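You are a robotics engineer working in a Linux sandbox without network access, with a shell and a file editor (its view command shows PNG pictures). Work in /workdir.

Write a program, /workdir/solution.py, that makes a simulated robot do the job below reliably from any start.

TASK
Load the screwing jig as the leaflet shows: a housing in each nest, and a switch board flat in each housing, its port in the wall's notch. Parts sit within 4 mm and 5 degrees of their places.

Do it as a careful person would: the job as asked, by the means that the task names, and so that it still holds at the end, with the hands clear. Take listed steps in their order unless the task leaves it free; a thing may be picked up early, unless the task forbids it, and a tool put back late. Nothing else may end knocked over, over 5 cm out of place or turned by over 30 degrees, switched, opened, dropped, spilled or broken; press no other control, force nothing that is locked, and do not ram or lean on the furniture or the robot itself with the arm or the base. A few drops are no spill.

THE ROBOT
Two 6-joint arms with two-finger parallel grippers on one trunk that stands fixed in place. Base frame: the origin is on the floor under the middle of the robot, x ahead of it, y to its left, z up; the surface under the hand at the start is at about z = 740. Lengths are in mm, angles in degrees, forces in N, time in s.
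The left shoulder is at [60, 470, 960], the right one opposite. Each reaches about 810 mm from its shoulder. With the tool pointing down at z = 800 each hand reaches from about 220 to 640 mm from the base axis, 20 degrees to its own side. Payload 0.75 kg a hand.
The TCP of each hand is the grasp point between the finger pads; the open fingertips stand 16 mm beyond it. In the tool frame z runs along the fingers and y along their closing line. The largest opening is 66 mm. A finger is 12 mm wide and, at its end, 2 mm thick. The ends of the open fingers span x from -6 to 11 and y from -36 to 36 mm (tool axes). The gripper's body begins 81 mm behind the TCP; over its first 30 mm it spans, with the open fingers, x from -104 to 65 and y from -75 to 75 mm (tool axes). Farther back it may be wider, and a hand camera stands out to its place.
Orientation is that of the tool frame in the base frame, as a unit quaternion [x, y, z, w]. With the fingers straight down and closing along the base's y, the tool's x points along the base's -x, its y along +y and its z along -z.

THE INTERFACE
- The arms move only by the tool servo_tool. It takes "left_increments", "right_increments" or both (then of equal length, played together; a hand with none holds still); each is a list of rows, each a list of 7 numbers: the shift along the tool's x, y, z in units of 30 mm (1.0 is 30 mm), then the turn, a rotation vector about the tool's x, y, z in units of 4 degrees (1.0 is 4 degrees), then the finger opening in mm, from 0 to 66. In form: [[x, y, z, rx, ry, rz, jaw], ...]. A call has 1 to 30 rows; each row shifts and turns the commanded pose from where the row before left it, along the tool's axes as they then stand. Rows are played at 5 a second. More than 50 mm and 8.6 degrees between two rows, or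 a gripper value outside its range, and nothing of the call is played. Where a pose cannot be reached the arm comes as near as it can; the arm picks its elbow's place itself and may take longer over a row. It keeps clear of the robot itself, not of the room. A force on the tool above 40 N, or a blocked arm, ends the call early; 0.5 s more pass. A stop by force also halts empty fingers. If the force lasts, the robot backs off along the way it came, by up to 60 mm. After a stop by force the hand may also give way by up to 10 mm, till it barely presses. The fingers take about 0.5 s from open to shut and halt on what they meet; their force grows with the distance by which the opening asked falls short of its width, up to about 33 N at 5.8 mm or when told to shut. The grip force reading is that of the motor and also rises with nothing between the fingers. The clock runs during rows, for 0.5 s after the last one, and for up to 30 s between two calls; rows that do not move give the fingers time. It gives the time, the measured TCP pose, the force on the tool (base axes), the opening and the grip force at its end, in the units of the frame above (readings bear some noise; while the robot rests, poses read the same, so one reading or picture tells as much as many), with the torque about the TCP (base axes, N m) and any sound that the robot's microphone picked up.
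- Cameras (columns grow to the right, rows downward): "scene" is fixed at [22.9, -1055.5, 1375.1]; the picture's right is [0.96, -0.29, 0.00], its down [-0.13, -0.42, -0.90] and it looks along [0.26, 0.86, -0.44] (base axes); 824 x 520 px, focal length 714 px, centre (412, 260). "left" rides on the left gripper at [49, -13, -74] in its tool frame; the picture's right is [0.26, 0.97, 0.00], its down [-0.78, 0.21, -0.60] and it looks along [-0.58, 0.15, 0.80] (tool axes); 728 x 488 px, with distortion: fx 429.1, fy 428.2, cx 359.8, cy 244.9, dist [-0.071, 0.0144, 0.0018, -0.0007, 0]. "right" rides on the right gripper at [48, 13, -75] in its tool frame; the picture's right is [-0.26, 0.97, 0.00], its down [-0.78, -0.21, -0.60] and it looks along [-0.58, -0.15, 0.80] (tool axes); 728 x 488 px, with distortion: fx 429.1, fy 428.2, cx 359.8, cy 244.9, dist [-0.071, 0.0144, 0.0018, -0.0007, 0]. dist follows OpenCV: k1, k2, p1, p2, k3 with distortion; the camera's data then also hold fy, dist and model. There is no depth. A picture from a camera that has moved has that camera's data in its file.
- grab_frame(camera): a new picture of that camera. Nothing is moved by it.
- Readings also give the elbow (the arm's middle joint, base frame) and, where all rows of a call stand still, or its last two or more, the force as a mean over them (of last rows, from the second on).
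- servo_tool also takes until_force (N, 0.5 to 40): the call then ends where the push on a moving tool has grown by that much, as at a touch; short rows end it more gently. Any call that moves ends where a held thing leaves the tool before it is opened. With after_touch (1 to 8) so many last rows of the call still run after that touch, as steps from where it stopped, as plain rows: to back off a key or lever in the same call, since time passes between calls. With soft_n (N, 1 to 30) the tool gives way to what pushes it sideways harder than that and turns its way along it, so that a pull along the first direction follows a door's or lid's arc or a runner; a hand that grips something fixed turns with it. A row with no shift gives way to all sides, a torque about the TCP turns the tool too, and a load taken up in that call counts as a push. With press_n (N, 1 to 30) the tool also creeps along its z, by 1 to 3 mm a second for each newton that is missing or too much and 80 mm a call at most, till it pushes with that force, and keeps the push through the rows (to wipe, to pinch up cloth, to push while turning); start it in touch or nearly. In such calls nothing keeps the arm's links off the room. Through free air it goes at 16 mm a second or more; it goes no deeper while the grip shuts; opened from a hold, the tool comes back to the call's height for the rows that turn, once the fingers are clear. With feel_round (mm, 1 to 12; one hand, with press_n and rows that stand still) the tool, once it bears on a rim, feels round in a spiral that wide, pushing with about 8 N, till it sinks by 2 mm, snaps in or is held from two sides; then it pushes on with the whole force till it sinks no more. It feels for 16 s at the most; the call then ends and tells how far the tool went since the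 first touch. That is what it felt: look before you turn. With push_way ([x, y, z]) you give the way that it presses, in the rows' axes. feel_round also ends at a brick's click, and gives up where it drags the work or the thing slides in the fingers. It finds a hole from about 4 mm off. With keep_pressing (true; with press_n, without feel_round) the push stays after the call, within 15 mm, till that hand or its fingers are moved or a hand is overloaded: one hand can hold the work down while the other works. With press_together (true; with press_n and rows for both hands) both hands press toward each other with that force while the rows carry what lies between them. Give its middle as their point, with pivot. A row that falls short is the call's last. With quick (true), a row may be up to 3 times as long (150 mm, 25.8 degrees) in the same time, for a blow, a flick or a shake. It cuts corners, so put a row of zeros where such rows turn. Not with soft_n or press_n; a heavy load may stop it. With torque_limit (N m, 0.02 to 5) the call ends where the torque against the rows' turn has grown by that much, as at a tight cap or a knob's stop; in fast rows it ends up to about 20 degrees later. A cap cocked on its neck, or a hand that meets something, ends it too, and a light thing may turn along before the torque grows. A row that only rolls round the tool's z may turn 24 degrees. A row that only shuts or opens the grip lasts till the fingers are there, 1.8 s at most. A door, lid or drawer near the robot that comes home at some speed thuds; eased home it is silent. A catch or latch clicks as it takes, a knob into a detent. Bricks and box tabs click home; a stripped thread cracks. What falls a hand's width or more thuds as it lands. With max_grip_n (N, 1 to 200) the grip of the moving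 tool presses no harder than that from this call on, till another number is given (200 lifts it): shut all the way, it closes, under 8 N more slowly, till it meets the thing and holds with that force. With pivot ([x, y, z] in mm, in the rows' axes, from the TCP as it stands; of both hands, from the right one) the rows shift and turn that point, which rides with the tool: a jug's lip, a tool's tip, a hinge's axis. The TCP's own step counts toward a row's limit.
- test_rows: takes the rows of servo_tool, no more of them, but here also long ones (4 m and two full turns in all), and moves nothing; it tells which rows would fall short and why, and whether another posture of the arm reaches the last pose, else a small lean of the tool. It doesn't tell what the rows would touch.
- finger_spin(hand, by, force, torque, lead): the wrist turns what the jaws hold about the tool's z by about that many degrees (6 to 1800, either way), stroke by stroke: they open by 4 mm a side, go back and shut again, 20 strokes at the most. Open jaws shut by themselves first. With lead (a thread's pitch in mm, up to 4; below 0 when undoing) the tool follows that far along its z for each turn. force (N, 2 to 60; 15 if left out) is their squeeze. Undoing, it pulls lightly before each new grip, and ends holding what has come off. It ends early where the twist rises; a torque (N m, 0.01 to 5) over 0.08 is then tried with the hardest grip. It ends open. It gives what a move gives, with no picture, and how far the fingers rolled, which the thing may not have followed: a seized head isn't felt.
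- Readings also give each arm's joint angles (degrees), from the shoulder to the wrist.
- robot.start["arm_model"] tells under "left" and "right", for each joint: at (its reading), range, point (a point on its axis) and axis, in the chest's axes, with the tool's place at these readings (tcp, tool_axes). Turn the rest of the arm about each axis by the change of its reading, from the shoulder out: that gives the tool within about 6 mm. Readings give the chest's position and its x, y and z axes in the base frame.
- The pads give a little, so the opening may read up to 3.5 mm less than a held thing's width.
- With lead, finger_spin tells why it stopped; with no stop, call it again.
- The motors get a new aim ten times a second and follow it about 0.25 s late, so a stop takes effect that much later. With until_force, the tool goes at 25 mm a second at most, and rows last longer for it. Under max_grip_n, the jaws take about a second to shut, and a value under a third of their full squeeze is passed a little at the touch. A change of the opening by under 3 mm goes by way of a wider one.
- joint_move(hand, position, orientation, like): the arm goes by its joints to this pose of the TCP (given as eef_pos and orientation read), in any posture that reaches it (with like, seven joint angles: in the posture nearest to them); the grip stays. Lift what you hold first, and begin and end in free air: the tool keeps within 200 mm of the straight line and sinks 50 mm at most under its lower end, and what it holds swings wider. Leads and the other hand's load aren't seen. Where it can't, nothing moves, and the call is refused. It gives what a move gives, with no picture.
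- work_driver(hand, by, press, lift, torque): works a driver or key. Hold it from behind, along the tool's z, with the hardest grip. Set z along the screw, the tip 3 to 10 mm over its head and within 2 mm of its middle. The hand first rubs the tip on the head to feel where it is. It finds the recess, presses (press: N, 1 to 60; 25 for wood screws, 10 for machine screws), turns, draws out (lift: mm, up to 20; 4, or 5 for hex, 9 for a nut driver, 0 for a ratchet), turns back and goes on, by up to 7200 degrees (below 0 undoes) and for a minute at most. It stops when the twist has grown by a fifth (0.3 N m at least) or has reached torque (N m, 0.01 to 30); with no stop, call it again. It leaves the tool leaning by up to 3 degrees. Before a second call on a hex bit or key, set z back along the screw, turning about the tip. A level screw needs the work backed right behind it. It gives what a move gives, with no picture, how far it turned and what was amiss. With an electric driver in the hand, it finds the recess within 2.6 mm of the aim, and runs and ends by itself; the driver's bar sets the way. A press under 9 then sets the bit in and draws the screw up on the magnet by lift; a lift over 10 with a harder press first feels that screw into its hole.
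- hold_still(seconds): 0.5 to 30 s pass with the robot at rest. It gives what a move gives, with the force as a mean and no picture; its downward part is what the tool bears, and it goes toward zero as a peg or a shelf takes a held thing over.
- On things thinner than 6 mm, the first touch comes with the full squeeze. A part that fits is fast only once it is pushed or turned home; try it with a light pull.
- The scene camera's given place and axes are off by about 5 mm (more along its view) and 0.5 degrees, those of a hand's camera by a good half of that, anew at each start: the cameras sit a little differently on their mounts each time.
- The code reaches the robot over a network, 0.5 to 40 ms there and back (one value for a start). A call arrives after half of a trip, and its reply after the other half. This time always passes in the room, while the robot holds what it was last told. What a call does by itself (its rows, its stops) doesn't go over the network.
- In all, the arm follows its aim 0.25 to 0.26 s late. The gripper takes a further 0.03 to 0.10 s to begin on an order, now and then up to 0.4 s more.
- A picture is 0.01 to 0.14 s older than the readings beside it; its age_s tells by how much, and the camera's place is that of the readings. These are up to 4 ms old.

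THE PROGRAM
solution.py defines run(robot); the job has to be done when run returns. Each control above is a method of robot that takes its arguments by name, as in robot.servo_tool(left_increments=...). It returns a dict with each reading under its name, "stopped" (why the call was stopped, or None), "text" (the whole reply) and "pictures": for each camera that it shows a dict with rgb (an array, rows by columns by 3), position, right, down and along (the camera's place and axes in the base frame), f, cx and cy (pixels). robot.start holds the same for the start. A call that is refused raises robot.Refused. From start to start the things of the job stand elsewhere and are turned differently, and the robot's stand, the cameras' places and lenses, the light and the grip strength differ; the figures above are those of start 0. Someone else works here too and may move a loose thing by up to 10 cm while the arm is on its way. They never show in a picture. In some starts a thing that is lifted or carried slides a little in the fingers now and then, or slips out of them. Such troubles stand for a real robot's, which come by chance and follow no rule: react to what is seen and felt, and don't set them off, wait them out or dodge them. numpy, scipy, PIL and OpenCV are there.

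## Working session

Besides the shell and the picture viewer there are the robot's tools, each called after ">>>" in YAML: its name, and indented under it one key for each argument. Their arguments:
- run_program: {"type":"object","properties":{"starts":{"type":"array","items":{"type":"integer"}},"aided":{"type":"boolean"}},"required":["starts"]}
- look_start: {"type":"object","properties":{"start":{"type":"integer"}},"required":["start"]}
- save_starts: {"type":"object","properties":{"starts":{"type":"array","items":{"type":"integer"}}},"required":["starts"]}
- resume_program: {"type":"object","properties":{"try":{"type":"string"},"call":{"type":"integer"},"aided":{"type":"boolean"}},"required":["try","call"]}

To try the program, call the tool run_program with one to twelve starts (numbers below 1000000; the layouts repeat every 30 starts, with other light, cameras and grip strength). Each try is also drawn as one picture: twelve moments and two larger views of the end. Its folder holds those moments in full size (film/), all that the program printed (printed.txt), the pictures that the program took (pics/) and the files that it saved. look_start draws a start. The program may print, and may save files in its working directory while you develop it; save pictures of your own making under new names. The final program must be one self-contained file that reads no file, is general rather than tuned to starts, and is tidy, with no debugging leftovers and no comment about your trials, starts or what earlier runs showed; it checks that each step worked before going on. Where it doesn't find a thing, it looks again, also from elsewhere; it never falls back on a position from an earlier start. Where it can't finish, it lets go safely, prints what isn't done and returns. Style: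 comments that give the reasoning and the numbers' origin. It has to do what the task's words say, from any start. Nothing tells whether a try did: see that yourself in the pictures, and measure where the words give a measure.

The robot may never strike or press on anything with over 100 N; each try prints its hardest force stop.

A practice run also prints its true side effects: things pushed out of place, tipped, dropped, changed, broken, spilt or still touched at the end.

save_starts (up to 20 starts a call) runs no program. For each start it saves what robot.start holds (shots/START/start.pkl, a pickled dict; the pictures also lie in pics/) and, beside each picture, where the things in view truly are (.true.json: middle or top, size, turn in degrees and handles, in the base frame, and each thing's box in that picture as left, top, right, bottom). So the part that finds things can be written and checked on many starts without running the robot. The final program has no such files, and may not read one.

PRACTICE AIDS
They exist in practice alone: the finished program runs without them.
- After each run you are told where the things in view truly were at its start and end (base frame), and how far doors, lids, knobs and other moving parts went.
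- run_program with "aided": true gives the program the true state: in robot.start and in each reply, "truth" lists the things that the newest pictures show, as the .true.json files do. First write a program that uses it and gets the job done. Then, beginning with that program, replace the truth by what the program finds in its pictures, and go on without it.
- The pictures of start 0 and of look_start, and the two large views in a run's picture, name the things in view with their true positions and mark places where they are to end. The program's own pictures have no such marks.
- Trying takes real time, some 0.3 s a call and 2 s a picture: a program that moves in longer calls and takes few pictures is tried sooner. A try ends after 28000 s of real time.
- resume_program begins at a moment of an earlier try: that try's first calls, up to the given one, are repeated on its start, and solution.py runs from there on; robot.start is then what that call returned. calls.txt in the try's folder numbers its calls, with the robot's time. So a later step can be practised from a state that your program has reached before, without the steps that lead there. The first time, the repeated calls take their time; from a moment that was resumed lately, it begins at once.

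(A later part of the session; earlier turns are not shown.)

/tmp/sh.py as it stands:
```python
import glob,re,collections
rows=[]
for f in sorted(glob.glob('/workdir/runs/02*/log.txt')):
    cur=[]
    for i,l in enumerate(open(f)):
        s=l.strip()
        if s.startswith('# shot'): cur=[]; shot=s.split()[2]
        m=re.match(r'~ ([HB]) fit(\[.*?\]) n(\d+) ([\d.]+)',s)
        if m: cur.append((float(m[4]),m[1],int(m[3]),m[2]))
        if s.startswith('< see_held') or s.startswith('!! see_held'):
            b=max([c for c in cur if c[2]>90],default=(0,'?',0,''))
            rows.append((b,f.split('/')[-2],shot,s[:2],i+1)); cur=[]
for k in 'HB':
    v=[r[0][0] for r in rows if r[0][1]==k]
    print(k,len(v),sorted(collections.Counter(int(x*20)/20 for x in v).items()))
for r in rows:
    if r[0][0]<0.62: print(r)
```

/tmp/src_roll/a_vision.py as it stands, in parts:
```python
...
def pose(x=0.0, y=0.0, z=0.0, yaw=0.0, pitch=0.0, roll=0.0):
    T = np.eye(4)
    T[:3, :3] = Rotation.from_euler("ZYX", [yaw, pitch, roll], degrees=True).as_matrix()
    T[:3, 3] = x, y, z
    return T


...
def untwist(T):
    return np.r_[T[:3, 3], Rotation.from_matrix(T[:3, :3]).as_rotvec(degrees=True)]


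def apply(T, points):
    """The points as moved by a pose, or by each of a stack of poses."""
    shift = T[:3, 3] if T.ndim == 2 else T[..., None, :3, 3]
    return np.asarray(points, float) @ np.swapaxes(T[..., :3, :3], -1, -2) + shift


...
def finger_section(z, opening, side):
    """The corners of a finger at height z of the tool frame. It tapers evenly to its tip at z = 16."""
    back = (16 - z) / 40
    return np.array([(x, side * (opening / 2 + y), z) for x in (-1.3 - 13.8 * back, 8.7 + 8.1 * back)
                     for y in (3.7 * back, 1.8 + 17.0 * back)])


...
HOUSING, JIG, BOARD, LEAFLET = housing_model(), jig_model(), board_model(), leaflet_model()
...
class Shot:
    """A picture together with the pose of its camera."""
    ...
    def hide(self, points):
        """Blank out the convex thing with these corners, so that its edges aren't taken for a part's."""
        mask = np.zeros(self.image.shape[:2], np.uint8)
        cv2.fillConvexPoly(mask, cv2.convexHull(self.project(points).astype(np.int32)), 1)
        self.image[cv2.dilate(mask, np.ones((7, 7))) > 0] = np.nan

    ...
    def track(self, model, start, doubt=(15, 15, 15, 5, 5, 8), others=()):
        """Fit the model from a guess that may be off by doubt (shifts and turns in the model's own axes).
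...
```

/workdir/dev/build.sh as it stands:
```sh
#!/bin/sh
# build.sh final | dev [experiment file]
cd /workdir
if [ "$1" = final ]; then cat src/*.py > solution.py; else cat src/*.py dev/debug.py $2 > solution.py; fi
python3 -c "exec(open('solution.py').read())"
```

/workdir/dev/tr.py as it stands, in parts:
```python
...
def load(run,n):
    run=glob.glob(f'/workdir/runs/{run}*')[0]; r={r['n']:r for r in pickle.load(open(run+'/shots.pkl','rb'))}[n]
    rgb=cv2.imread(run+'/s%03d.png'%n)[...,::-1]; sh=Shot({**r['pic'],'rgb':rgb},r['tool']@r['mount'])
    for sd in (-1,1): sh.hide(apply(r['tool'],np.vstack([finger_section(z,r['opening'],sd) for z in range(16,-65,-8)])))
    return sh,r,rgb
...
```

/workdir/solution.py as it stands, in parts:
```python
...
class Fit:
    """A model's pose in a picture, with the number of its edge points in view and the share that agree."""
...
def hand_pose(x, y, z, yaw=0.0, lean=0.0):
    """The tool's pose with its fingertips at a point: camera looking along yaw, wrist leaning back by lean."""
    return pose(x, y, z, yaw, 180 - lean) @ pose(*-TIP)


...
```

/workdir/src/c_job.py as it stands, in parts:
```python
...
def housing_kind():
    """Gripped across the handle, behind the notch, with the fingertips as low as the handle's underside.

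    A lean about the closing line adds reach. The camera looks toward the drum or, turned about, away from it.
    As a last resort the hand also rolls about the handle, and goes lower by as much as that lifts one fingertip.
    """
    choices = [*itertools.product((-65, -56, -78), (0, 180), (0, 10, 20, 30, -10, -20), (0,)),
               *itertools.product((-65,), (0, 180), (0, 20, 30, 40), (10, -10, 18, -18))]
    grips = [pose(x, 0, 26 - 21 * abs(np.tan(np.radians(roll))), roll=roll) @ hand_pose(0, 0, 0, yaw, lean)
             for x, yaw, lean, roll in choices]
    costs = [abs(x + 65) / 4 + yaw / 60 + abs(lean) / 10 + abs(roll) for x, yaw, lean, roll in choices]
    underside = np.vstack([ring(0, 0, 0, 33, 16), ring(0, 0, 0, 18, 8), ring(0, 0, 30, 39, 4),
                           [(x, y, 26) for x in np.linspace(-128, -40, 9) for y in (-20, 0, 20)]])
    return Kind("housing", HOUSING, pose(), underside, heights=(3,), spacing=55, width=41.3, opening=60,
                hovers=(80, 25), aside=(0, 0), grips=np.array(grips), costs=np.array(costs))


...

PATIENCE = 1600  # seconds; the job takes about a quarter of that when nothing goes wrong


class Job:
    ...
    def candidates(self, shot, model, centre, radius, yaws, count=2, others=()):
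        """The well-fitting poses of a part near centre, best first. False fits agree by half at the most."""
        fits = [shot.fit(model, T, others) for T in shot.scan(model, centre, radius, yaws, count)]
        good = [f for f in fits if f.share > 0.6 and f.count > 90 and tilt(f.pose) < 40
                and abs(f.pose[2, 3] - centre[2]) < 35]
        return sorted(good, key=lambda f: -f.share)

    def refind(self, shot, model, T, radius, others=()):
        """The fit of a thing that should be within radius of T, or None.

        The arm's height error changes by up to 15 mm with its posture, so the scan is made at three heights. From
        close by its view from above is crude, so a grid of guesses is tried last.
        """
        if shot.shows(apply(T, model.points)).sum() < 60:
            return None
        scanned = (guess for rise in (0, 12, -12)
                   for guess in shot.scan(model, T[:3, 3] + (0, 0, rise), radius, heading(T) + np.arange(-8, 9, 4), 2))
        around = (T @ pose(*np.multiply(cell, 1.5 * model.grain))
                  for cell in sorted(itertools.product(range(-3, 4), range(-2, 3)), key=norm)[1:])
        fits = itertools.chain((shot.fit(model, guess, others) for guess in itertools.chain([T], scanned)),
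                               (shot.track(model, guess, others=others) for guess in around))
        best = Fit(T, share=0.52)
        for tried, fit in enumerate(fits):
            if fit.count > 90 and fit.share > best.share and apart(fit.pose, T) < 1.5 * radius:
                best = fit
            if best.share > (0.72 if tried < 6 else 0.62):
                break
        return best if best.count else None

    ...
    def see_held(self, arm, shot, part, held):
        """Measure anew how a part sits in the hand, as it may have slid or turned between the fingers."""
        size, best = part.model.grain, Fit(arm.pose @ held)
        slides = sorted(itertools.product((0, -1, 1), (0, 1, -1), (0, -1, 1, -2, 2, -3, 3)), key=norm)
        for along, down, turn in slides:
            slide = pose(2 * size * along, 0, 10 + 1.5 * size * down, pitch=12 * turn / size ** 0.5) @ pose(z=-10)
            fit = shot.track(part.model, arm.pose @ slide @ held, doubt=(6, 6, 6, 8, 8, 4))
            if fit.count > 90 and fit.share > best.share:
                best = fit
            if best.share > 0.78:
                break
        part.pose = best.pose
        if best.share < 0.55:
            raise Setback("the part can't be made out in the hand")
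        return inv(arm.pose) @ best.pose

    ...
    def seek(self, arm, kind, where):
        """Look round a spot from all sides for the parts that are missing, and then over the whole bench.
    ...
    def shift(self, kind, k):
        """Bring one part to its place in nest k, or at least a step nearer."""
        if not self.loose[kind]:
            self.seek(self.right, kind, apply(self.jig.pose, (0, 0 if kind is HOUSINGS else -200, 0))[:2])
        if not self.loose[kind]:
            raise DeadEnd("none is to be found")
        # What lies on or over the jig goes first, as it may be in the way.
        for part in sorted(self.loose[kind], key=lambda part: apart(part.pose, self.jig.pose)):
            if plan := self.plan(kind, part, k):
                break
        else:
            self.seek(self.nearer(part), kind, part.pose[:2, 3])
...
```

```bash
cd /workdir; sed -n 222,300p runs/028_start26/log.txt | cut -c1-190; cat dev/show.py; python3 dev/show.py 028_start26 2 20 21 22 23
```

```text
ROLLED 59
   . c53 t125 r2 [ 399.  -310.8  870.7   -3.8  -23.7    0. ] err [-0.7 -0.4  0.7] r317 F [-1.3, 0.0, -5.3] w 60.3  
   > travel right [ 303.7 -422.8  986.     0.    -0.     0. ] 60
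    . c54 t128 r14 [ 304.7 -420.1  985.9   -0.1    0.1    0.1] err [ 1.   2.7 -0.1] r337 F [-0.5, 1.8, -6.3] w 60.3  
   > sight_spot left H[427.8  23.9 740.    6.8   0.   -0. ] [-63.    5.   34.7 173.6 -19.   19.1] [430.  12. 740.  20.   0.   0.]
    > travel left [ 369.1   -4.8  884.7 -166.4  -19.    19.1] 60 20 12
     . c55 t135 l29 [ 369.2   -0.9  882.8 -166.4  -18.9   18.2] err [ 0.1  3.9 -1.9] r540 F [-7.2, 7.6, 1.7] w 60.0  
    > look left housing [430.  12.] 200
     # shot 18 c56 left askew [-1.2  2.9  0. ] sunk 6.2
        ~ J fit[ 424.7 -218.   748.3    1.    -0.6    0.6] n343 0.50 sd[0.21 0.57 0.62 0.26 0.24 0.13]
        ~ J fit[ 423.5 -214.9  742.5    1.1    1.9    0.2] n370 0.79 sd[0.09 0.3  0.23 0.13 0.12 0.06]
     < see_jig True
       ~ H fit[417.4  40.9 735.8  12.2   0.8   0.6] n112 0.74 sd[0.62 0.64 1.63 0.97 0.74 0.33]
    < look (shot18, ())
   < sight_spot [430.  12. 740.  20.   0.   0.]
   > pick left housing H[427.8  23.9 740.    6.8   0.   -0. ] 59
    > travel left [ 364.7   21.5  854.7 -179.6  -19.    19.1] 60 20 12
     . c57 t138 l6 [ 363.6   19.6  856.8 -179.3  -18.7   19.1] err [-1.1 -1.9  2.1] r536 F [1.5, -1.8, 3.8] w 60.0  
    > look left housing [427.8  23.9] 100
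     # shot 19 c58 left askew [-1.4  0.9 -0. ] sunk 1.3
        ~ J fit[ 428.6 -214.3  747.1    1.1   -0.1    0.4] n216 0.89 sd[0.2  0.36 0.48 0.24 0.18 0.14]
     < see_jig True
       ~ H fit[419.1  42.  738.4  12.3  -0.1   0.4] n163 0.87 sd[0.43 0.38 0.74 0.63 0.26 0.19]
    < look (shot19, (H[419.1  42.  738.4  12.3  -0.1   0.4]))
    > travel left [ 356.5   33.3  825.5 -174.   -19.    18.6] 60
     . c59 t140 l6 [ 356.3   33.6  825.3 -174.3  -19.2   18.7] err [-0.2  0.3 -0.2] r511 F [-1.5, 1.5, 3.3] w 60.0  
    . c60 t142 l4 [ 357.9   32.8  798.1 -173.9  -19.    18.8] err [ 1.4 -0.5  0.1] r510 F [1.5, -2.3, 2.5] w 60.0  
    # shot 20 c61 left askew [-1.8  1.1 -0. ] sunk -0.2
      ~ H fit[418.2  41.9 736.   12.5   0.5  -0.5] n321 0.79 sd[0.21 0.18 0.27 0.3  0.12 0.09]
    . c62 t143 l3 [ 355.7   32.8  785.3 -174.2  -19.    19.3] err [-0.2 -0.8 -0.8] r507 F [1.0, -2.5, 3.7] w 60.0  
    . c63 t144 l2 [ 356.    34.1  771.9 -174.3  -19.6   20. ] err [0.1 0.5 0.8] r506 F [0.7, -2.1, 3.2] w 60.0  
    # shot 21 c64 left askew [-1.8  1.1 -0. ] sunk -0.2
      ~ H fit[417.7  42.2 735.4  12.7   0.5   0.2] n342 0.58 sd[0.18 0.12 0.17 0.15 0.1  0.06]
      ~ H fit[417.7  42.2 735.4  12.7   0.5   0.2] n342 0.59 sd[0.18 0.12 0.17 0.16 0.1  0.06]
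      ~ H fit[417.7  42.2 735.4  12.7   0.5   0.2] n343 0.57 sd[0.17 0.12 0.16 0.15 0.09 0.06]
      ~ H fit[417.7  42.2 735.4  12.7   0.6   0.2] n342 0.59 sd[0.18 0.12 0.17 0.16 0.1  0.06]
      ~ H fit[417.7  42.2 735.4  12.7   0.5   0.2] n343 0.58 sd[0.18 0.12 0.17 0.15 0.1  0.06]
      ~ H fit[417.3  42.8 735.   13.4   0.9  -1.2] n358 0.45 sd[0.22 0.17 0.22 0.17 0.11 0.07]
      ~ H fit[417.7  42.2 735.4  12.7   0.5   0.2] n343 0.59 sd[0.17 0.12 0.16 0.15 0.09 0.06]
    . c65 t149 l2 [ 355.5   34.5  770.6 -174.3  -19.9   19.9] r506 F [-4.7, 2.9, 3.7] w 40.2  
    . c66 t150 l4 [ 355.7   34.   780.  -174.9  -19.5   20.3] err [ 0.2 -0.5 -0.6] r506 F [9.8, -9.1, -6.7] w 40.2  
    # shot 22 c67 left askew [-1.8  1.1 -0. ] sunk -0.2
    !! see_held the part can't be made out in the hand
   !! pick the part can't be made out in the hand
  !! shift the part can't be made out in the hand
Nest 2, housing: the part can't be made out in the hand.
  > recover housing 1
   . c68 t155 l2 [ 354.8   36.5  790.8 -174.2  -20.    19.5] err [-1.2  2.4 -1.1] r505 F [2.1, -1.7, -7.0] w 39.9  
   . c69 t156 l7 [ 357.8   33.   775.  -173.5  -19.6   20.2] err [ 1.8 -1.1  3.1] r506 F [-3.4, 5.9, 3.3] w 39.9  
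   . c70 t158 l2 [ 356.9   33.6  774.3 -173.6  -19.7   20.1] r506 F [-1.4, 0.9, 0.7] w 48.0  
   . c71 t161 l9 [ 357.    33.   862.7 -174.3  -19.4   20.5] err [ 0.1 -0.6 -2.3] r512 F [-0.3, 0.8, -5.1] w 48.0  
  > shift housing 1
   > plan housing H[417.7  42.2 735.4  12.7   0.5   0.2] 1
   < plan (right, 1, None)
   . c72 t162 l1 [ 356.7   33.1  869.7 -174.4  -19.6   20.6] err [-0.3  0.1 -0.3] r513 F [0.1, 0.4, -6.7] w 48.0  
   > travel left [303.7 423.2 986.    0.   -0.    0. ] 47.90
    . c73 t168 l29 [303.5 421.7 987.5  -0.    0.    0. ] err [-0.2 -1.5  1.5] r334 F [-0.8, 0.3, -4.2] w 48.0  
   > sight_place right housing 1 [-64.1   0.   42.4   0.  -10.    0. ]
    > travel right [ 410.2 -215.3  862.4    1.1  -10.     0. ] 60 20 12
     . c74 t172 r18 [ 410.4 -218.9  860.6    1.3   -9.8   -0.3] err [ 0.2 -3.6 -1.8] r410 F [-7.0, -7.0, 0.5] w 60.3  
    # shot 23 c75 right askew [-2.1  0.5  0. ] sunk 4.6
       ~ J fit[ 423.3 -221.2  750.4   -4.7    0.1   -1.6] n288 0.82 sd[0.13 0.13 0.16 0.1  0.12 0.1 ]
    < see_jig True
    > travel right [ 405.6 -216.6  812.4   -4.7  -10.    -0. ] 60 4 6
     . c76 t174 r7 [ 407.7 -214.4  816.5   -4.7  -10.3    0.2] err [2.1 2.2 4.1] r407 F [3.0, 0.5, 3.7] w 60.3  
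    # shot 24 c77 right askew [-0.4  0.3  0. ] sunk 5.0
       ~ J fit[ 423.8 -218.2  747.5   -4.3   -0.4    0.6] n224 0.88 sd[0.06 0.08 0.15 0.1  0.09 0.05]
    < see_jig True
   < sight_place [ 469.1 -222.3  750.    -4.3    0.    -0. ]
   > pick right housing H[417.7  42.2 735.4  12.7   0.5   0.2] 1
    > travel right [355.6  28.1 878.4  12.6  -9.5   0.2] 60 20 12
     . c78 t178 r16 [354.8  27.2 874.2  12.6  -9.5  -0.2] err [-0.8 -0.9 -4.2] r563 F [-8.0, -16.6, -0.8] w 60.3  
    > look right housing [417.7  42.2] 100
     # shot 25 c79 right askew [-1.   0.8  0. ] sunk 2.5
        ~ J fit[ 411.2 -228.1  739.4   -3.6   -1.5   -1. ] n170 0.72 sd[0.4  0.37 0.89 0.32 0.26 0.08]
     < see_jig True
       ~ H fit[414.5  40.8 754.9   6.5   1.6   1.2] n374 0.94 sd[0.24 0.16 0.18 0.23 0.21 0.08]
    < look (shot25, (H[414.5  40.8 754.9   6.5   1.6   1.2]))
    . c80 t182 r10 [351.7  32.  826.5   6.5  -8.5   1.2] err [-0.4 -0.8  2.5] r558 F [1.7, 0.0, 3.0] w 60.3  
# show.py run ncol [-c size] [-r] shots...   overlays of the fits
from lib import *
run=glob.glob(f'/workdir/runs/{sys.argv[1]}*')[0]; nc=int(sys.argv[2]); a=sys.argv[3:]; crop=None; raw=False
if a[0]=='-c': crop=int(a[1]); a=a[2:]
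if a[0]=='-r': raw=True; a=a[1:]
R={r['n']:r for r in pickle.load(open(run+'/shots.pkl','rb'))}; M=dict(H=HOUSING,J=JIG,B=BOARD,L=LEAFLET); O=[]
for n in map(int,a):
    r=R[n]; rgb=cv2.imread(run+'/s%03d.png'%n)[...,::-1]; sh=Shot({**r['pic'],'rgb':rgb},np.eye(4)); keep=sh.image.copy()
    for sd in (-1,1): sh.hide(apply(inv(r['mount']),np.vstack([finger_section(z,r['opening'],sd) for z in range(16,-65,-8)])))
    it=[(M[k],T) for k,T,c,s,_ in r['fits'] if s>.45 and not raw]
    im=paint(sh,it,crop=crop,base=rgb); cv2.putText(im,str(n),(5,20),0,.7,(255,255,255),2); O.append(im)
sheet(O,nc)
```

View /tmp/m0.png

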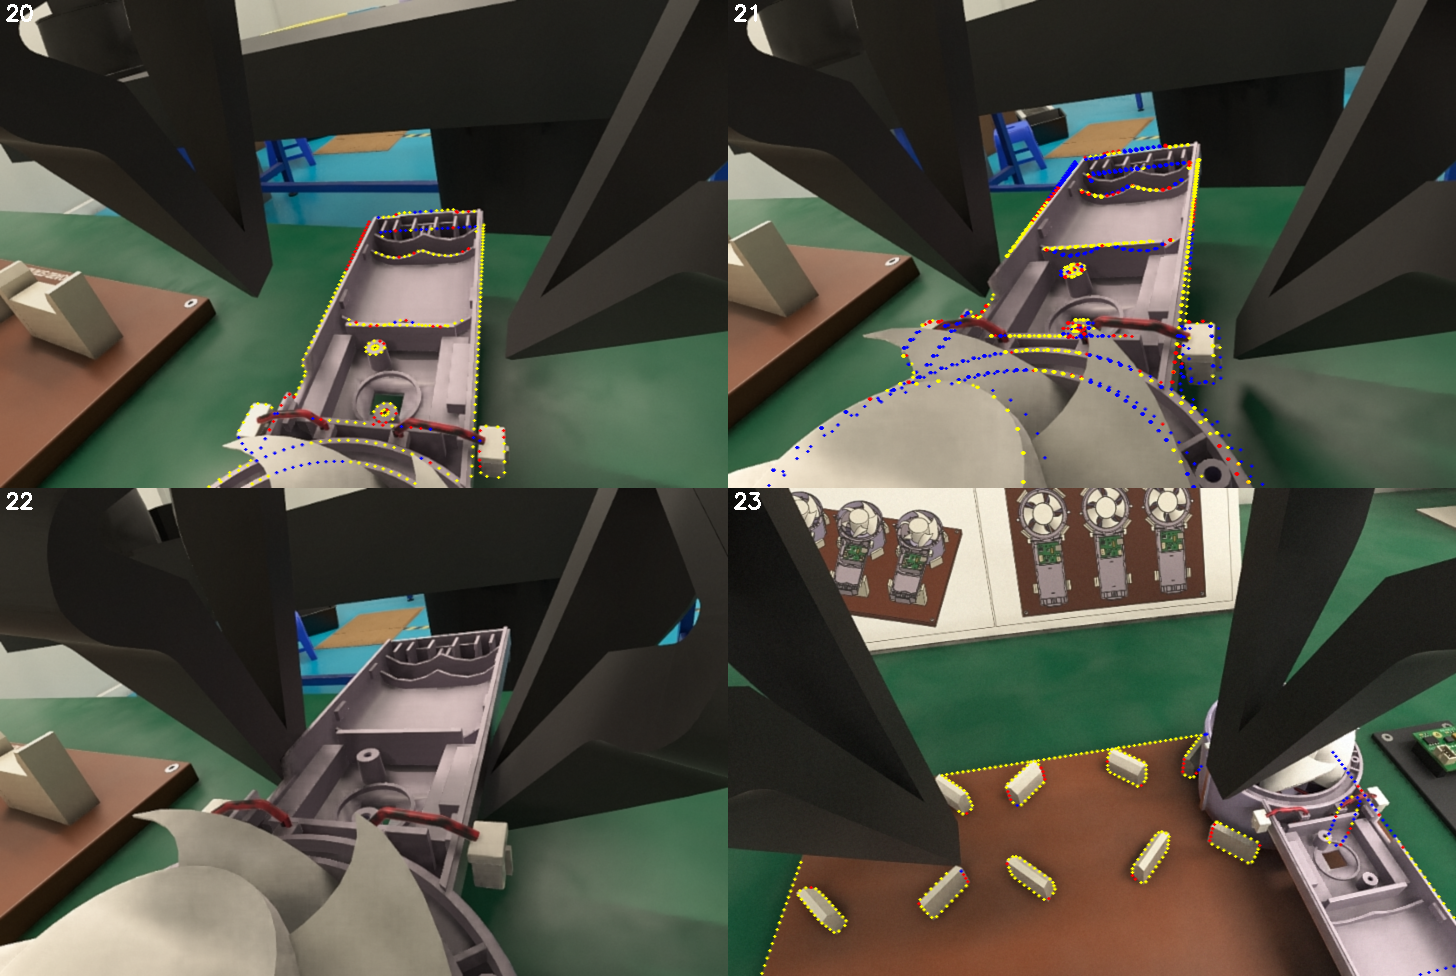

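```bash
cd /workdir/dev; cat tr.py; cat > /tmp/r1.py <<'E'
import sys; sys.path.insert(0,'/workdir/dev')
from lib import *
run='/workdir/runs/028_start26'
R={r['n']:r for r in pickle.load(open(run+'/shots.pkl','rb'))}
r=R[22]; rgb=cv2.imread(run+'/s%03d.png'%22)[...,::-1]; sh=Shot({**r['pic'],'rgb':rgb},np.eye(4))
for sd in (-1,1): sh.hide(apply(inv(r['mount']),np.vstack([finger_section(z,r['opening'],sd) for z in range(16,-65,-8)])))
start=r['fits'][0][4]
print(max(f[3] for f in r['fits']))
res=[]
for roll in (-18,-12,-6,0,6,12,18):
  for pitch in (-8,0,8):
   for yaw in (-6,0,6):
    g=start@pose(-65,0,32)@pose(roll=roll,pitch=pitch,yaw=yaw)@pose(65,0,-32)
    f=sh.track(HOUSING,g,doubt=(6,6,6,8,8,4))
    res.append((round(f.share,2),f.count,roll,pitch,yaw,untwist(pose(65,0,-32)@inv(start)@f.pose@pose(-65,0,32))))
for x in sorted(res,key=lambda x:-x[0])[:12]: print(x)
E
python3 /tmp/r1.py
```

```text
from lib import *
def load(run,n):
    run=glob.glob(f'/workdir/runs/{run}*')[0]; r={r['n']:r for r in pickle.load(open(run+'/shots.pkl','rb'))}[n]
    rgb=cv2.imread(run+'/s%03d.png'%n)[...,::-1]; sh=Shot({**r['pic'],'rgb':rgb},r['tool']@r['mount'])
    for sd in (-1,1): sh.hide(apply(r['tool'],np.vstack([finger_section(z,r['opening'],sd) for z in range(16,-65,-8)])))
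    return sh,r,rgb
def u(T): return np.r_[T[:3, 3], Rotation.from_matrix(T[:3, :3]).as_euler('ZYX', degrees=True)]
M=dict(H=HOUSING,J=JIG,B=BOARD,L=LEAFLET)
if __name__=='__main__':
    O=[]
    for n in sys.argv[2:]:
        sh,r,rgb=load(sys.argv[1],int(n))
        for k,T,c,s,S in r['fits'][:8]: print(n,k,u(sh.camera@S),'->',u(sh.camera@T),c,round(s,2))
        k,T,c,s,S=r['fits'][0]; O+=[paint(sh,[(M[k],sh.camera@S)],base=rgb),paint(sh,[(M[k],sh.camera@T)],base=rgb)]
    sheet(O,2)
0.429042904290429
(np.float64(0.44), 317, -12, 0, -6, array([ 0.76,  5.25,  0.61,  0.23, -0.14, -6.78]))
(np.float64(0.41), 314, -6, 0, 0, array([ 2.23,  5.05,  1.63, -1.07, -0.81, -4.68]))
(np.float64(0.38), 315, -12, 0, 0, array([ 2.16,  4.99,  1.57, -1.71, -0.81, -4.61]))
(np.float64(0.36), 316, -18, 0, 0, array([ 2.22,  5.  ,  1.59, -2.21, -0.83, -4.55]))
(np.float64(0.36), 287, -6, -8, 0, array([ 4.98,  6.53,  3.32, -2.12, -8.3 , -2.64]))
(np.float64(0.36), 268, -6, -8, 6, array([ 4.  ,  7.47,  2.72, -4.13, -9.09,  0.21]))
(np.float64(0.36), 332, -6, 0, -6, array([-0.81,  3.91, -0.53,  0.51,  0.57, -7.94]))
(np.float64(0.36), 280, 0, -8, 0, array([ 6.79,  6.48,  4.02,  0.06, -9.39, -2.12]))
(np.float64(0.35), 335, 6, 0, -6, array([-0.97,  3.35, -0.68,  1.3 ,  0.53, -8.34]))
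(np.float64(0.33), 338, 12, 0, -6, array([-1.5 ,  3.04, -0.62,  2.89,  1.38, -9.31]))
(np.float64(0.32), 303, -12, -8, 0, array([ 0.05,  3.7 , -0.77, -7.12, -6.8 , -5.68]))
(np.float64(0.32), 263, 0, -8, 6, array([ 3.66,  6.96,  3.39,  3.41, -7.97,  3.07]))
```

```bash
cd /workdir; python3 - <<'E'
p='src/c_job.py'; s=open(p).read()
def rep(a,b):
    global s
    assert s.count(a)==1,a
    s=s.replace(a,b)
rep('''    As a last resort the hand also rolls about the handle, and goes lower by as much as that lifts one fingertip.
''','''    As a last resort the hand also rolls about the handle's widest line, 34 mm up, and goes deeper by as much as
    that lifts one fingertip.
''')
rep('''    grips = [pose(x, 0, 26 - 21 * abs(np.tan(np.radians(roll))), roll=roll) @ hand_pose(0, 0, 0, yaw, lean)
''','''    grips = [pose(x, 0, 34, roll=roll) @ hand_pose(0, 0, -8 - 21 * abs(np.sin(np.radians(roll))), yaw, lean)
''')
rep("abs(lean) / 10 + abs(roll) for","abs(lean) / 10 + 3 * abs(roll) for")
rep('''PATIENCE = 1600  # seconds; the job takes about a quarter of that when nothing goes wrong
''','''PATIENCE = 1600  # seconds; the job takes about a quarter of that when nothing goes wrong
DOUBTFUL = 0.52  # the share of a model's edge points that a false fit may find by chance
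''')
rep('''"""The well-fitting poses of a part near centre, best first. False fits agree by half at the most."""''','''"""The well-fitting poses of a part near centre, best first."""''')
rep("best = Fit(T, share=0.52)","best = Fit(T, share=DOUBTFUL)")
rep("if best.share < 0.55:","if best.share < DOUBTFUL:")
rep('''        if not self.loose[kind]:
            self.seek(self.right, kind, apply(''','''        if not self.loose[kind]:  # the search starts at the jig or, for boards, beside it, where their tray stands
            self.seek(self.right, kind, apply(''')
open(p,'w').write(s)
E
awk 'length>120{print FILENAME": "FNR}' src/*.py; dev/build.sh final; python3 -m pyflakes solution.py 2>&1 | head; cp dev/final_024.py solution.py; cd dev; time python3 mc.py 25; cat t12.py
```

```text
python3.13: No module named pyflakes
926 0 blocked (not reach): 0
[]
from mc import *
import resource
n=0;t=time.time();none=[];rolled=0
for s,p in cases(3):
    J.loose[HOUSINGS]=[p]; J.placed[HOUSINGS]={0,1}; pl=J.plan(HOUSINGS,p,2); J.placed[HOUSINGS]=set(); n+=1
    if pl is None: none.append((s,p.pose[:2,3].round(),round(heading(p.pose))))
    elif pl[1]>=36: rolled+=1
print(n,none,rolled,(time.time()-t)/n,resource.getrusage(0).ru_maxrss/1e3)
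H,jig,L=layout(9); J.jig=Thing(JIG,jig); J.leaflet=Thing(LEAFLET,pose(597,-74,740,-4)); p=Thing(HOUSING,pose(556,-73,740,110)@pose(44.5)); J.loose[HOUSINGS]=[p]; J.placed[HOUSINGS]={0,1}
pl=J.plan(HOUSINGS,p,2); print(pl and (pl[0].side,pl[1],pl[2][:2,3],heading(pl[2])))
real	1m27.152s
user	1m27.180s
sys	0m0.080s
```

```bash
cd /workdir; dev/build.sh dev dev/roll.py; cat dev/sum.sh
```

```text
#!/bin/sh
# sum.sh run : setbacks and failed checks per start
for r in /workdir/runs/$1*; do echo "== $(basename $r) $(grep -c '^ *\. c' $r/log.txt) moves, $(grep -c '# shot' $r/log.txt) shots: $(tail -1 $r/log.txt | cut -c1-120)"; grep '^Nest\|CHECK.*False\|^Stopp\|^On with\|Traceback\|> seek' $r/log.txt | cut -c1-130; done
```

>>> run_program:
  starts: [26,12,9,22]
  aided: true

```text
start 26: the program ran to its end; ended at 296 s after 150 calls; force stops 0; side effects: none; picture: runs/029_start26/film.png
truly, at the start (base frame, mm): open fan housing middle [557.0, -142.0, 765.0], turned -10.0 degrees; switch board middle [353.0, -429.0, 755.0], turned -90.0 degrees; open fan housing middle [374.0, 33.0, 765.0], turned -78.0 degrees; switch board middle [415.0, -429.0, 755.0], turned -90.0 degrees; open fan housing middle [357.0, 172.0, 765.0], turned -104.0 degrees; switch board middle [477.0, -429.0, 755.0], turned -90.0 degrees; left spare rotor middle [404.0, 160.0, 780.0], turned to -0.0 degrees (shut 0.0, open 360.0); middle spare rotor middle [421.0, 43.0, 780.0], turned to -0.0 degrees (shut 0.0, open 360.0); right spare rotor middle [565.0, -95.0, 780.0], turned to 0.0 degrees (shut 0.0, open 360.0); leaflet middle [768.0, -177.0, 873.0], turned -92.0 degrees
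truly, at the end (base frame, mm): open fan housing middle [425.0, -312.0, 775.0], turned -90.0 degrees; switch board middle [353.0, -429.0, 755.0], turned -90.0 degrees; open fan housing middle [424.0, -220.0, 775.0], turned -90.0 degrees; switch board middle [415.0, -429.0, 755.0], turned -90.0 degrees; open fan housing middle [425.0, -128.0, 775.0], turned -90.0 degrees; switch board middle [477.0, -429.0, 755.0], turned -90.0 degrees; right spare rotor middle [474.0, -312.0, 790.0], turned to 2.5 degrees (shut 0.0, open 360.0); middle spare rotor middle [473.0, -220.0, 790.0], turned to -0.4 degrees (shut 0.0, open 360.0); handle cover middle [425.0, -695.0, 749.0], turned -87.0 degrees; left spare rotor middle [473.0, -128.0, 790.0], turned to 0.2 degrees (shut 0.0, open 360.0); round guard middle [568.0, -680.0, 754.0], turned -90.0 degrees
truly, parts that move: left spare rotor turns from 0 (shut) to 360 (open) degrees: -0 at the start, -0 to 0.2 on the way, 0.2 at the end; middle spare rotor turns from 0 (shut) to 360 (open) degrees: -0 at the start, -0.4 to -0 on the way, -0.4 at the end; right spare rotor turns from 0 (shut) to 360 (open) degrees: 0 at the start, 0 to 2.5 on the way, 2.5 at the end
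   !! sight_spot the spot for setting it down isn't free
  !! shift the spot for setting it down isn't free
   !! pick it is no longer where it was seen
  !! shift it is no longer where it was seen
   !! pick it is no longer where it was seen
  !! shift it is no longer where it was seen
The jig is loaded.

start 12: the program ran to its end; ended at 387 s after 185 calls; force stops 0; side effects: none; picture: runs/029_start12/film.png
truly, at the start (base frame, mm): open fan housing middle [448.0, -83.0, 765.0], turned 4.0 degrees; switch board middle [303.0, -429.0, 755.0], turned -90.0 degrees; open fan housing middle [403.0, 100.0, 765.0], turned -81.0 degrees; switch board middle [365.0, -429.0, 755.0], turned -90.0 degrees; open fan housing middle [360.0, 210.0, 765.0], turned 90.0 degrees; switch board middle [427.0, -429.0, 755.0], turned -90.0 degrees; left spare rotor middle [311.0, 210.0, 780.0], turned to -0.0 degrees (shut 0.0, open 360.0); right spare rotor middle [445.0, -35.0, 780.0], turned to 0.0 degrees (shut 0.0, open 360.0); middle spare rotor middle [451.0, 108.0, 780.0], turned to -0.0 degrees (shut 0.0, open 360.0); leaflet middle [667.0, -296.0, 873.0], turned -88.0 degrees
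truly, at the end (base frame, mm): open fan housing middle [376.0, -312.0, 775.0], turned -90.0 degrees; switch board middle [303.0, -429.0, 755.0], turned -90.0 degrees; open fan housing middle [374.0, -221.0, 775.0], turned -91.0 degrees; switch board middle [365.0, -429.0, 755.0], turned -90.0 degrees; open fan housing middle [374.0, -128.0, 775.0], turned -90.0 degrees; switch board middle [427.0, -429.0, 755.0], turned -90.0 degrees; right spare rotor middle [424.0, -312.0, 790.0], turned to -1.0 degrees (shut 0.0, open 360.0); middle spare rotor middle [423.0, -221.0, 790.0], turned to -1.7 degrees (shut 0.0, open 360.0); handle cover middle [375.0, -695.0, 749.0], turned -87.0 degrees; left spare rotor middle [423.0, -128.0, 790.0], turned to -0.1 degrees (shut 0.0, open 360.0); round guard middle [518.0, -680.0, 754.0], turned -90.0 degrees; leaflet middle [667.0, -296.0, 873.0], turned -88.0 degrees
truly, parts that move: left spare rotor turns from 0 (shut) to 360 (open) degrees: -0 at the start, -0.3 to -0 on the way, -0.1 at the end; right spare rotor turns from 0 (shut) to 360 (open) degrees: 0 at the start, -1 to 0 on the way, -1 at the end; middle spare rotor turns from 0 (shut) to 360 (open) degrees: -0 at the start, -1.8 to 0.8 on the way, -1.7 at the end
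   !! pick it is no longer where it was seen
  !! shift it is no longer where it was seen
    !! see_held the part can't be made out in the hand
   !! carry the part can't be made out in the hand
  !! shift the part can't be made out in the hand
The jig is loaded.

start 9: the program ran to its end; ended at 294 s after 153 calls; force stops 0; side effects: none; picture: runs/029_start9/film.png
truly, at the start (base frame, mm): open fan housing middle [477.0, -24.0, 765.0], turned -1.0 degrees; switch board middle [303.0, -379.0, 755.0], turned -90.0 degrees; open fan housing middle [309.0, 66.0, 765.0], turned -97.0 degrees; switch board middle [365.0, -379.0, 755.0], turned -90.0 degrees; open fan housing middle [458.0, 226.0, 765.0], turned -114.0 degrees; switch board middle [427.0, -379.0, 755.0], turned -90.0 degrees; middle spare rotor middle [358.0, 60.0, 780.0], turned to -0.0 degrees (shut 0.0, open 360.0); left spare rotor middle [502.0, 206.0, 780.0], turned to -0.0 degrees (shut 0.0, open 360.0); right spare rotor middle [477.0, 25.0, 780.0], turned to 0.0 degrees (shut 0.0, open 360.0)
truly, at the end (base frame, mm): open fan housing middle [373.0, -170.0, 775.0], turned -90.0 degrees; switch board middle [303.0, -379.0, 755.0], turned -90.0 degrees; open fan housing middle [376.0, -262.0, 775.0], turned -90.0 degrees; switch board middle [365.0, -379.0, 755.0], turned -90.0 degrees; open fan housing middle [374.0, -78.0, 775.0], turned -90.0 degrees; switch board middle [427.0, -379.0, 755.0], turned -90.0 degrees; handle cover middle [375.0, -645.0, 749.0], turned -87.0 degrees; round guard middle [518.0, -630.0, 754.0], turned -90.0 degrees; left spare rotor middle [422.0, -78.0, 790.0], turned to 1.1 degrees (shut 0.0, open 360.0); front shell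 middle [451.0, -740.0, 759.0], turned -90.0 degrees
truly, parts that move: middle spare rotor turns from 0 (shut) to 360 (open) degrees: -0 at the start, -0.3 to 0.2 on the way, 0.2 at the end; left spare rotor turns from 0 (shut) to 360 (open) degrees: -0 at the start, -0 to 1.1 on the way, 1.1 at the end; right spare rotor turns from 0 (shut) to 360 (open) degrees: 0 at the start, 0 to 1.2 on the way, 1.1 at the end
The jig is loaded.

start 22: the program ran to its end; ended at 343 s after 168 calls; force stops 0; side effects: none; picture: runs/029_start22/film.png
truly, at the start (base frame, mm): open fan housing middle [424.0, -9.0, 765.0], turned 10.0 degrees; switch board middle [353.0, -379.0, 755.0], turned -90.0 degrees; open fan housing middle [385.0, 205.0, 765.0], turned -151.0 degrees; switch board middle [415.0, -379.0, 755.0], turned -90.0 degrees; open fan housing middle [616.0, 211.0, 765.0], turned 82.0 degrees; switch board middle [477.0, -379.0, 755.0], turned -90.0 degrees; right spare rotor middle [416.0, 38.0, 780.0], turned to 0.0 degrees (shut 0.0, open 360.0); middle spare rotor middle [409.0, 162.0, 780.0], turned to -0.0 degrees (shut 0.0, open 360.0)
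truly, at the end (base frame, mm): open fan housing middle [425.0, -261.0, 775.0], turned -89.0 degrees; switch board middle [353.0, -379.0, 755.0], turned -90.0 degrees; open fan housing middle [424.0, -170.0, 775.0], turned -89.0 degrees; switch board middle [415.0, -379.0, 755.0], turned -90.0 degrees; open fan housing middle [423.0, -79.0, 775.0], turned -90.0 degrees; switch board middle [477.0, -379.0, 755.0], turned -90.0 degrees; right spare rotor middle [473.0, -261.0, 790.0], turned to 0.3 degrees (shut 0.0, open 360.0); handle cover middle [425.0, -645.0, 749.0], turned -87.0 degrees; middle spare rotor middle [473.0, -169.0, 790.0], turned to 0.6 degrees (shut 0.0, open 360.0); round guard middle [568.0, -630.0, 754.0], turned -90.0 degrees; left spare rotor middle [472.0, -78.0, 790.0], turned to -0.7 degrees (shut 0.0, open 360.0)
truly, parts that move: right spare rotor turns from 0 (shut) to 360 (open) degrees: 0 at the start, 0 to 0.4 on the way, 0.3 at the end; middle spare rotor turns from 0 (shut) to 360 (open) degrees: -0 at the start, -0.3 to 0.7 on the way, 0.6 at the end; left spare rotor turns from 0 (shut) to 360 (open) degrees: -0 at the start, -0.7 to -0 on the way, -0.7 at the end
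The jig is loaded.
```

```bash
cd /workdir; cp dev/final_024.py solution.py; grep -n "ROLLED\|!! see_held\|< see_held\|^Nest" runs/029_*/log.txt | cut -c1-150; python3 /tmp/sh.py | grep 029
```

```text
runs/029_start12/log.txt:71:ROLLED 53
runs/029_start12/log.txt:112:    < see_held [ 68.9  -6.3  37.7 179.6   0.1  -9.9]
runs/029_start12/log.txt:124:    < see_held [  58.2   -7.2   51.6 -179.7   15.   -12.4]
runs/029_start12/log.txt:137:    < see_held [  58.    -7.2   51.9 -179.7   15.3  -12.4]
runs/029_start12/log.txt:186:    < see_held [-62.7   0.9  41.6  -0.3  -0.6  -0.3]
runs/029_start12/log.txt:193:    < see_held [-60.8   0.7  45.1  -0.2   2.3  -0.2]
runs/029_start12/log.txt:199:    < see_held [-60.8   0.6  45.1  -0.2   2.3  -0.2]
runs/029_start12/log.txt:214:ROLLED 67
runs/029_start12/log.txt:284:Nest 2, housing: it is no longer where it was seen.
runs/029_start12/log.txt:289:ROLLED 51
runs/029_start12/log.txt:352:    < see_held [-34.7  11.   72.1   0.5  39.9 -18.2]
runs/029_start12/log.txt:366:    !! see_held the part can't be made out in the hand
runs/029_start12/log.txt:369:Nest 2, housing: the part can't be made out in the hand.
runs/029_start12/log.txt:428:    < see_held [-62.2   0.3  42.4  -0.6  -0.8   0.2]
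runs/029_start12/log.txt:435:    < see_held [-62.2   0.3  42.5  -0.6  -0.8   0.1]
runs/029_start12/log.txt:441:    < see_held [-62.2   0.3  42.5  -0.6  -0.7   0.1]
runs/029_start12/log.txt:483:    < see_held [-62.2   1.1  42.1  -0.5  -0.3  -0.4]
runs/029_start12/log.txt:490:    < see_held [-57.2   4.3  54.3  -2.4   4.1  -2.3]
runs/029_start12/log.txt:497:    < see_held [-57.1   4.4  54.4  -2.4   4.3  -2.4]
runs/029_start12/log.txt:546:    < see_held [-61.6   0.2  41.9  -0.6  -0.5   0.3]
runs/029_start12/log.txt:553:    < see_held [-58.5  -0.2  47.3  -0.4   4.2   0.6]
runs/029_start12/log.txt:559:    < see_held [-58.5  -0.2  47.3  -0.4   4.2   0.6]
runs/029_start12/log.txt:608:    < see_held [-61.4   0.5  40.8  -0.1  -2.   -0.3]
runs/029_start12/log.txt:615:    < see_held [-61.2   0.5  40.9  -0.1  -1.9  -0.3]
runs/029_start12/log.txt:622:    < see_held [-61.2   0.6  40.9  -0.1  -1.9  -0.3]
runs/029_start22/log.txt:65:ROLLED 37
runs/029_start22/log.txt:115:    < see_held [-62.9   5.8  36.6   0.9  -0.3 -10.4]
runs/029_start22/log.txt:130:    < see_held [-62.8   5.8  36.6   0.9  -0.2 -10.5]
runs/029_start22/log.txt:137:    < see_held [-62.9   5.8  36.6   0.9  -0.3 -10.5]
runs/029_start22/log.txt:194:    < see_held [-60.7  -0.1  43.2   0.3  -0.2   0.1]
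runs/029_start22/log.txt:201:    < see_held [-60.7  -0.   43.3   0.3  -0.2   0.1]
runs/029_start22/log.txt:207:    < see_held [-60.7  -0.   43.3   0.3  -0.2   0. ]
runs/029_start22/log.txt:222:ROLLED 37
runs/029_start22/log.txt:271:    < see_held [-61.2   6.6  37.   -0.3  -0.3 -10.4]
runs/029_start22/log.txt:278:    < see_held [-61.    6.5  37.   -0.3  -0.1 -10.5]
runs/029_start22/log.txt:285:    < see_held [-61.    6.5  37.1  -0.2  -0.1 -10.5]
runs/029_start22/log.txt:330:    < see_held [-63.1  -1.9  43.4   2.   -1.1  -0.2]
runs/029_start22/log.txt:337:    < see_held [-63.   -1.9  43.5   2.   -1.   -0.1]
runs/029_start22/log.txt:344:    < see_held [-63.   -1.9  43.5   1.9  -1.   -0.1]
runs/029_start22/log.txt:359:ROLLED 58
runs/029_start22/log.txt:419:    < see_held [  70.6   10.7   10.7 -179.8  -20.2   17. ]
runs/029_start22/log.txt:427:    < see_held [  70.5   10.8   11.2 -179.8  -19.8   17.2]
runs/029_start22/log.txt:437:    < see_held [  70.5   10.8   11.2 -179.8  -19.8   17.3]
runs/029_start22/log.txt:495:    < see_held [-62.    2.   44.5  -1.2  -0.6  -0.6]
runs/029_start22/log.txt:502:    < see_held [-61.8   2.   44.5  -1.1  -0.4  -0.7]
runs/029_start22/log.txt:510:    < see_held [-61.8   2.   44.6  -1.1  -0.4  -0.7]
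runs/029_start26/log.txt:62:ROLLED 37
runs/029_start26/log.txt:78:Nest 1, housing: the spot for setting it down isn't free.
runs/029_start26/log.txt:117:Nest 1, housing: it is no longer where it was seen.
runs/029_start26/log.txt:122:ROLLED 51
runs/029_start26/log.txt:159:Nest 1, housing: it is no longer where it was seen.
runs/029_start26/log.txt:164:ROLLED 40
runs/029_start26/log.txt:213:    < see_held [-50.2  -6.1  58.9   0.5  19.3   9.9]
runs/029_start26/log.txt:233:    < see_held [-50.   -6.3  59.2   0.5  19.7  10.1]
runs/029_start26/log.txt:255:    < see_held [-49.8  -6.2  59.3   0.5  19.8  10.1]
runs/029_start26/log.txt:297:    < see_held [-61.5   0.8  41.6  -0.4  -0.5  -0.1]
runs/029_start26/log.txt:304:    < see_held [-61.5   0.8  41.6  -0.4  -0.5  -0.1]
runs/029_start26/log.txt:311:    < see_held [-61.5   0.8  41.6  -0.4  -0.5  -0.1]
runs/029_start26/log.txt:361:    < see_held [-55.4   1.3  53.7  -0.9   9.6  -0.3]
runs/029_start26/log.txt:368:    < see_held [-52.    0.3  57.9  -0.4  13.7   0.5]
runs/029_start26/log.txt:375:    < see_held [-51.9   0.3  58.   -0.4  13.7   0.5]
runs/029_start26/log.txt:437:    < see_held [-62.4  -0.3  41.7   0.1  -0.4  -0. ]
runs/029_start26/log.txt:444:    < see_held [-62.4  -0.4  41.7   0.1  -0.4  -0. ]
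runs/029_start26/log.txt:451:    < see_held [-62.3  -0.4  41.7   0.1  -0.4  -0. ]
runs/029_start26/log.txt:494:    < see_held [-61.7   0.5  41.2  -0.2  -0.4  -0.1]
runs/029_start26/log.txt:501:    < see_held [-60.4   0.3  43.9  -0.1   1.8  -0. ]
runs/029_start26/log.txt:507:    < see_held [-60.4   0.3  43.9  -0.1   1.8  -0. ]
runs/029_start9/log.txt:55:ROLLED 44
runs/029_start9/log.txt:121:    < see_held [-42.   -7.   68.6   1.   30.   10.4]
runs/029_start9/log.txt:143:    < see_held [-41.8  -7.   68.7   1.1  30.2  10.5]
runs/029_start9/log.txt:165:    < see_held [-41.7  -6.9  68.9   1.   30.3  10.3]
runs/029_start9/log.txt:172:ROLLED 39
runs/029_start9/log.txt:218:    < see_held [-62.5  12.   34.2  -0.5  -0.6 -18.5]
runs/029_start9/log.txt:225:    < see_held [-62.4  12.   34.1  -0.5  -0.6 -18.6]
runs/029_start9/log.txt:231:    < see_held [-62.4  12.   34.1  -0.5  -0.6 -18.6]
runs/029_start9/log.txt:285:    < see_held [-55.4  -0.7  54.2   0.8   9.9   0. ]
runs/029_start9/log.txt:292:    < see_held [-55.3  -0.6  54.2   0.8   9.9  -0.1]
runs/029_start9/log.txt:298:    < see_held [-55.3  -0.7  54.3   0.8  10.    0. ]
runs/029_start9/log.txt:354:    < see_held [-49.3  -1.9  63.7   1.6  20.    1. ]
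runs/029_start9/log.txt:372:    < see_held [-45.    3.4  73.8  -1.6  26.8  -3.1]
runs/029_start9/log.txt:391:    < see_held [-44.9   3.5  73.9  -1.6  26.9  -3.2]
runs/029_start9/log.txt:406:ROLLED 54
runs/029_start9/log.txt:450:    < see_held [  68.4   11.9   35.7 -179.2    0.1   18.4]
runs/029_start9/log.txt:457:    < see_held [  68.3   11.9   35.9 -179.2    0.1   18.4]
runs/029_start9/log.txt:463:    < see_held [  68.4   11.9   35.8 -179.2    0.1   18.4]
runs/029_start9/log.txt:506:    < see_held [-58.3  -0.7  52.4   0.8   9.4  -0. ]
runs/029_start9/log.txt:521:    < see_held [-58.2  -0.6  52.6   0.8   9.6  -0. ]
runs/029_start9/log.txt:528:    < see_held [-58.2  -0.7  52.6   0.8   9.6  -0. ]
((0.54, 'H', 189, '[456.2 130.3 749.6  13.1  -1.2  -0.2]'), '029_start12', '26', '< ', 352)
((0.52, 'H', 184, '[408.3  12.5 762.6  19.7   0.4   0.3]'), '029_start12', '27', '!!', 366)
```

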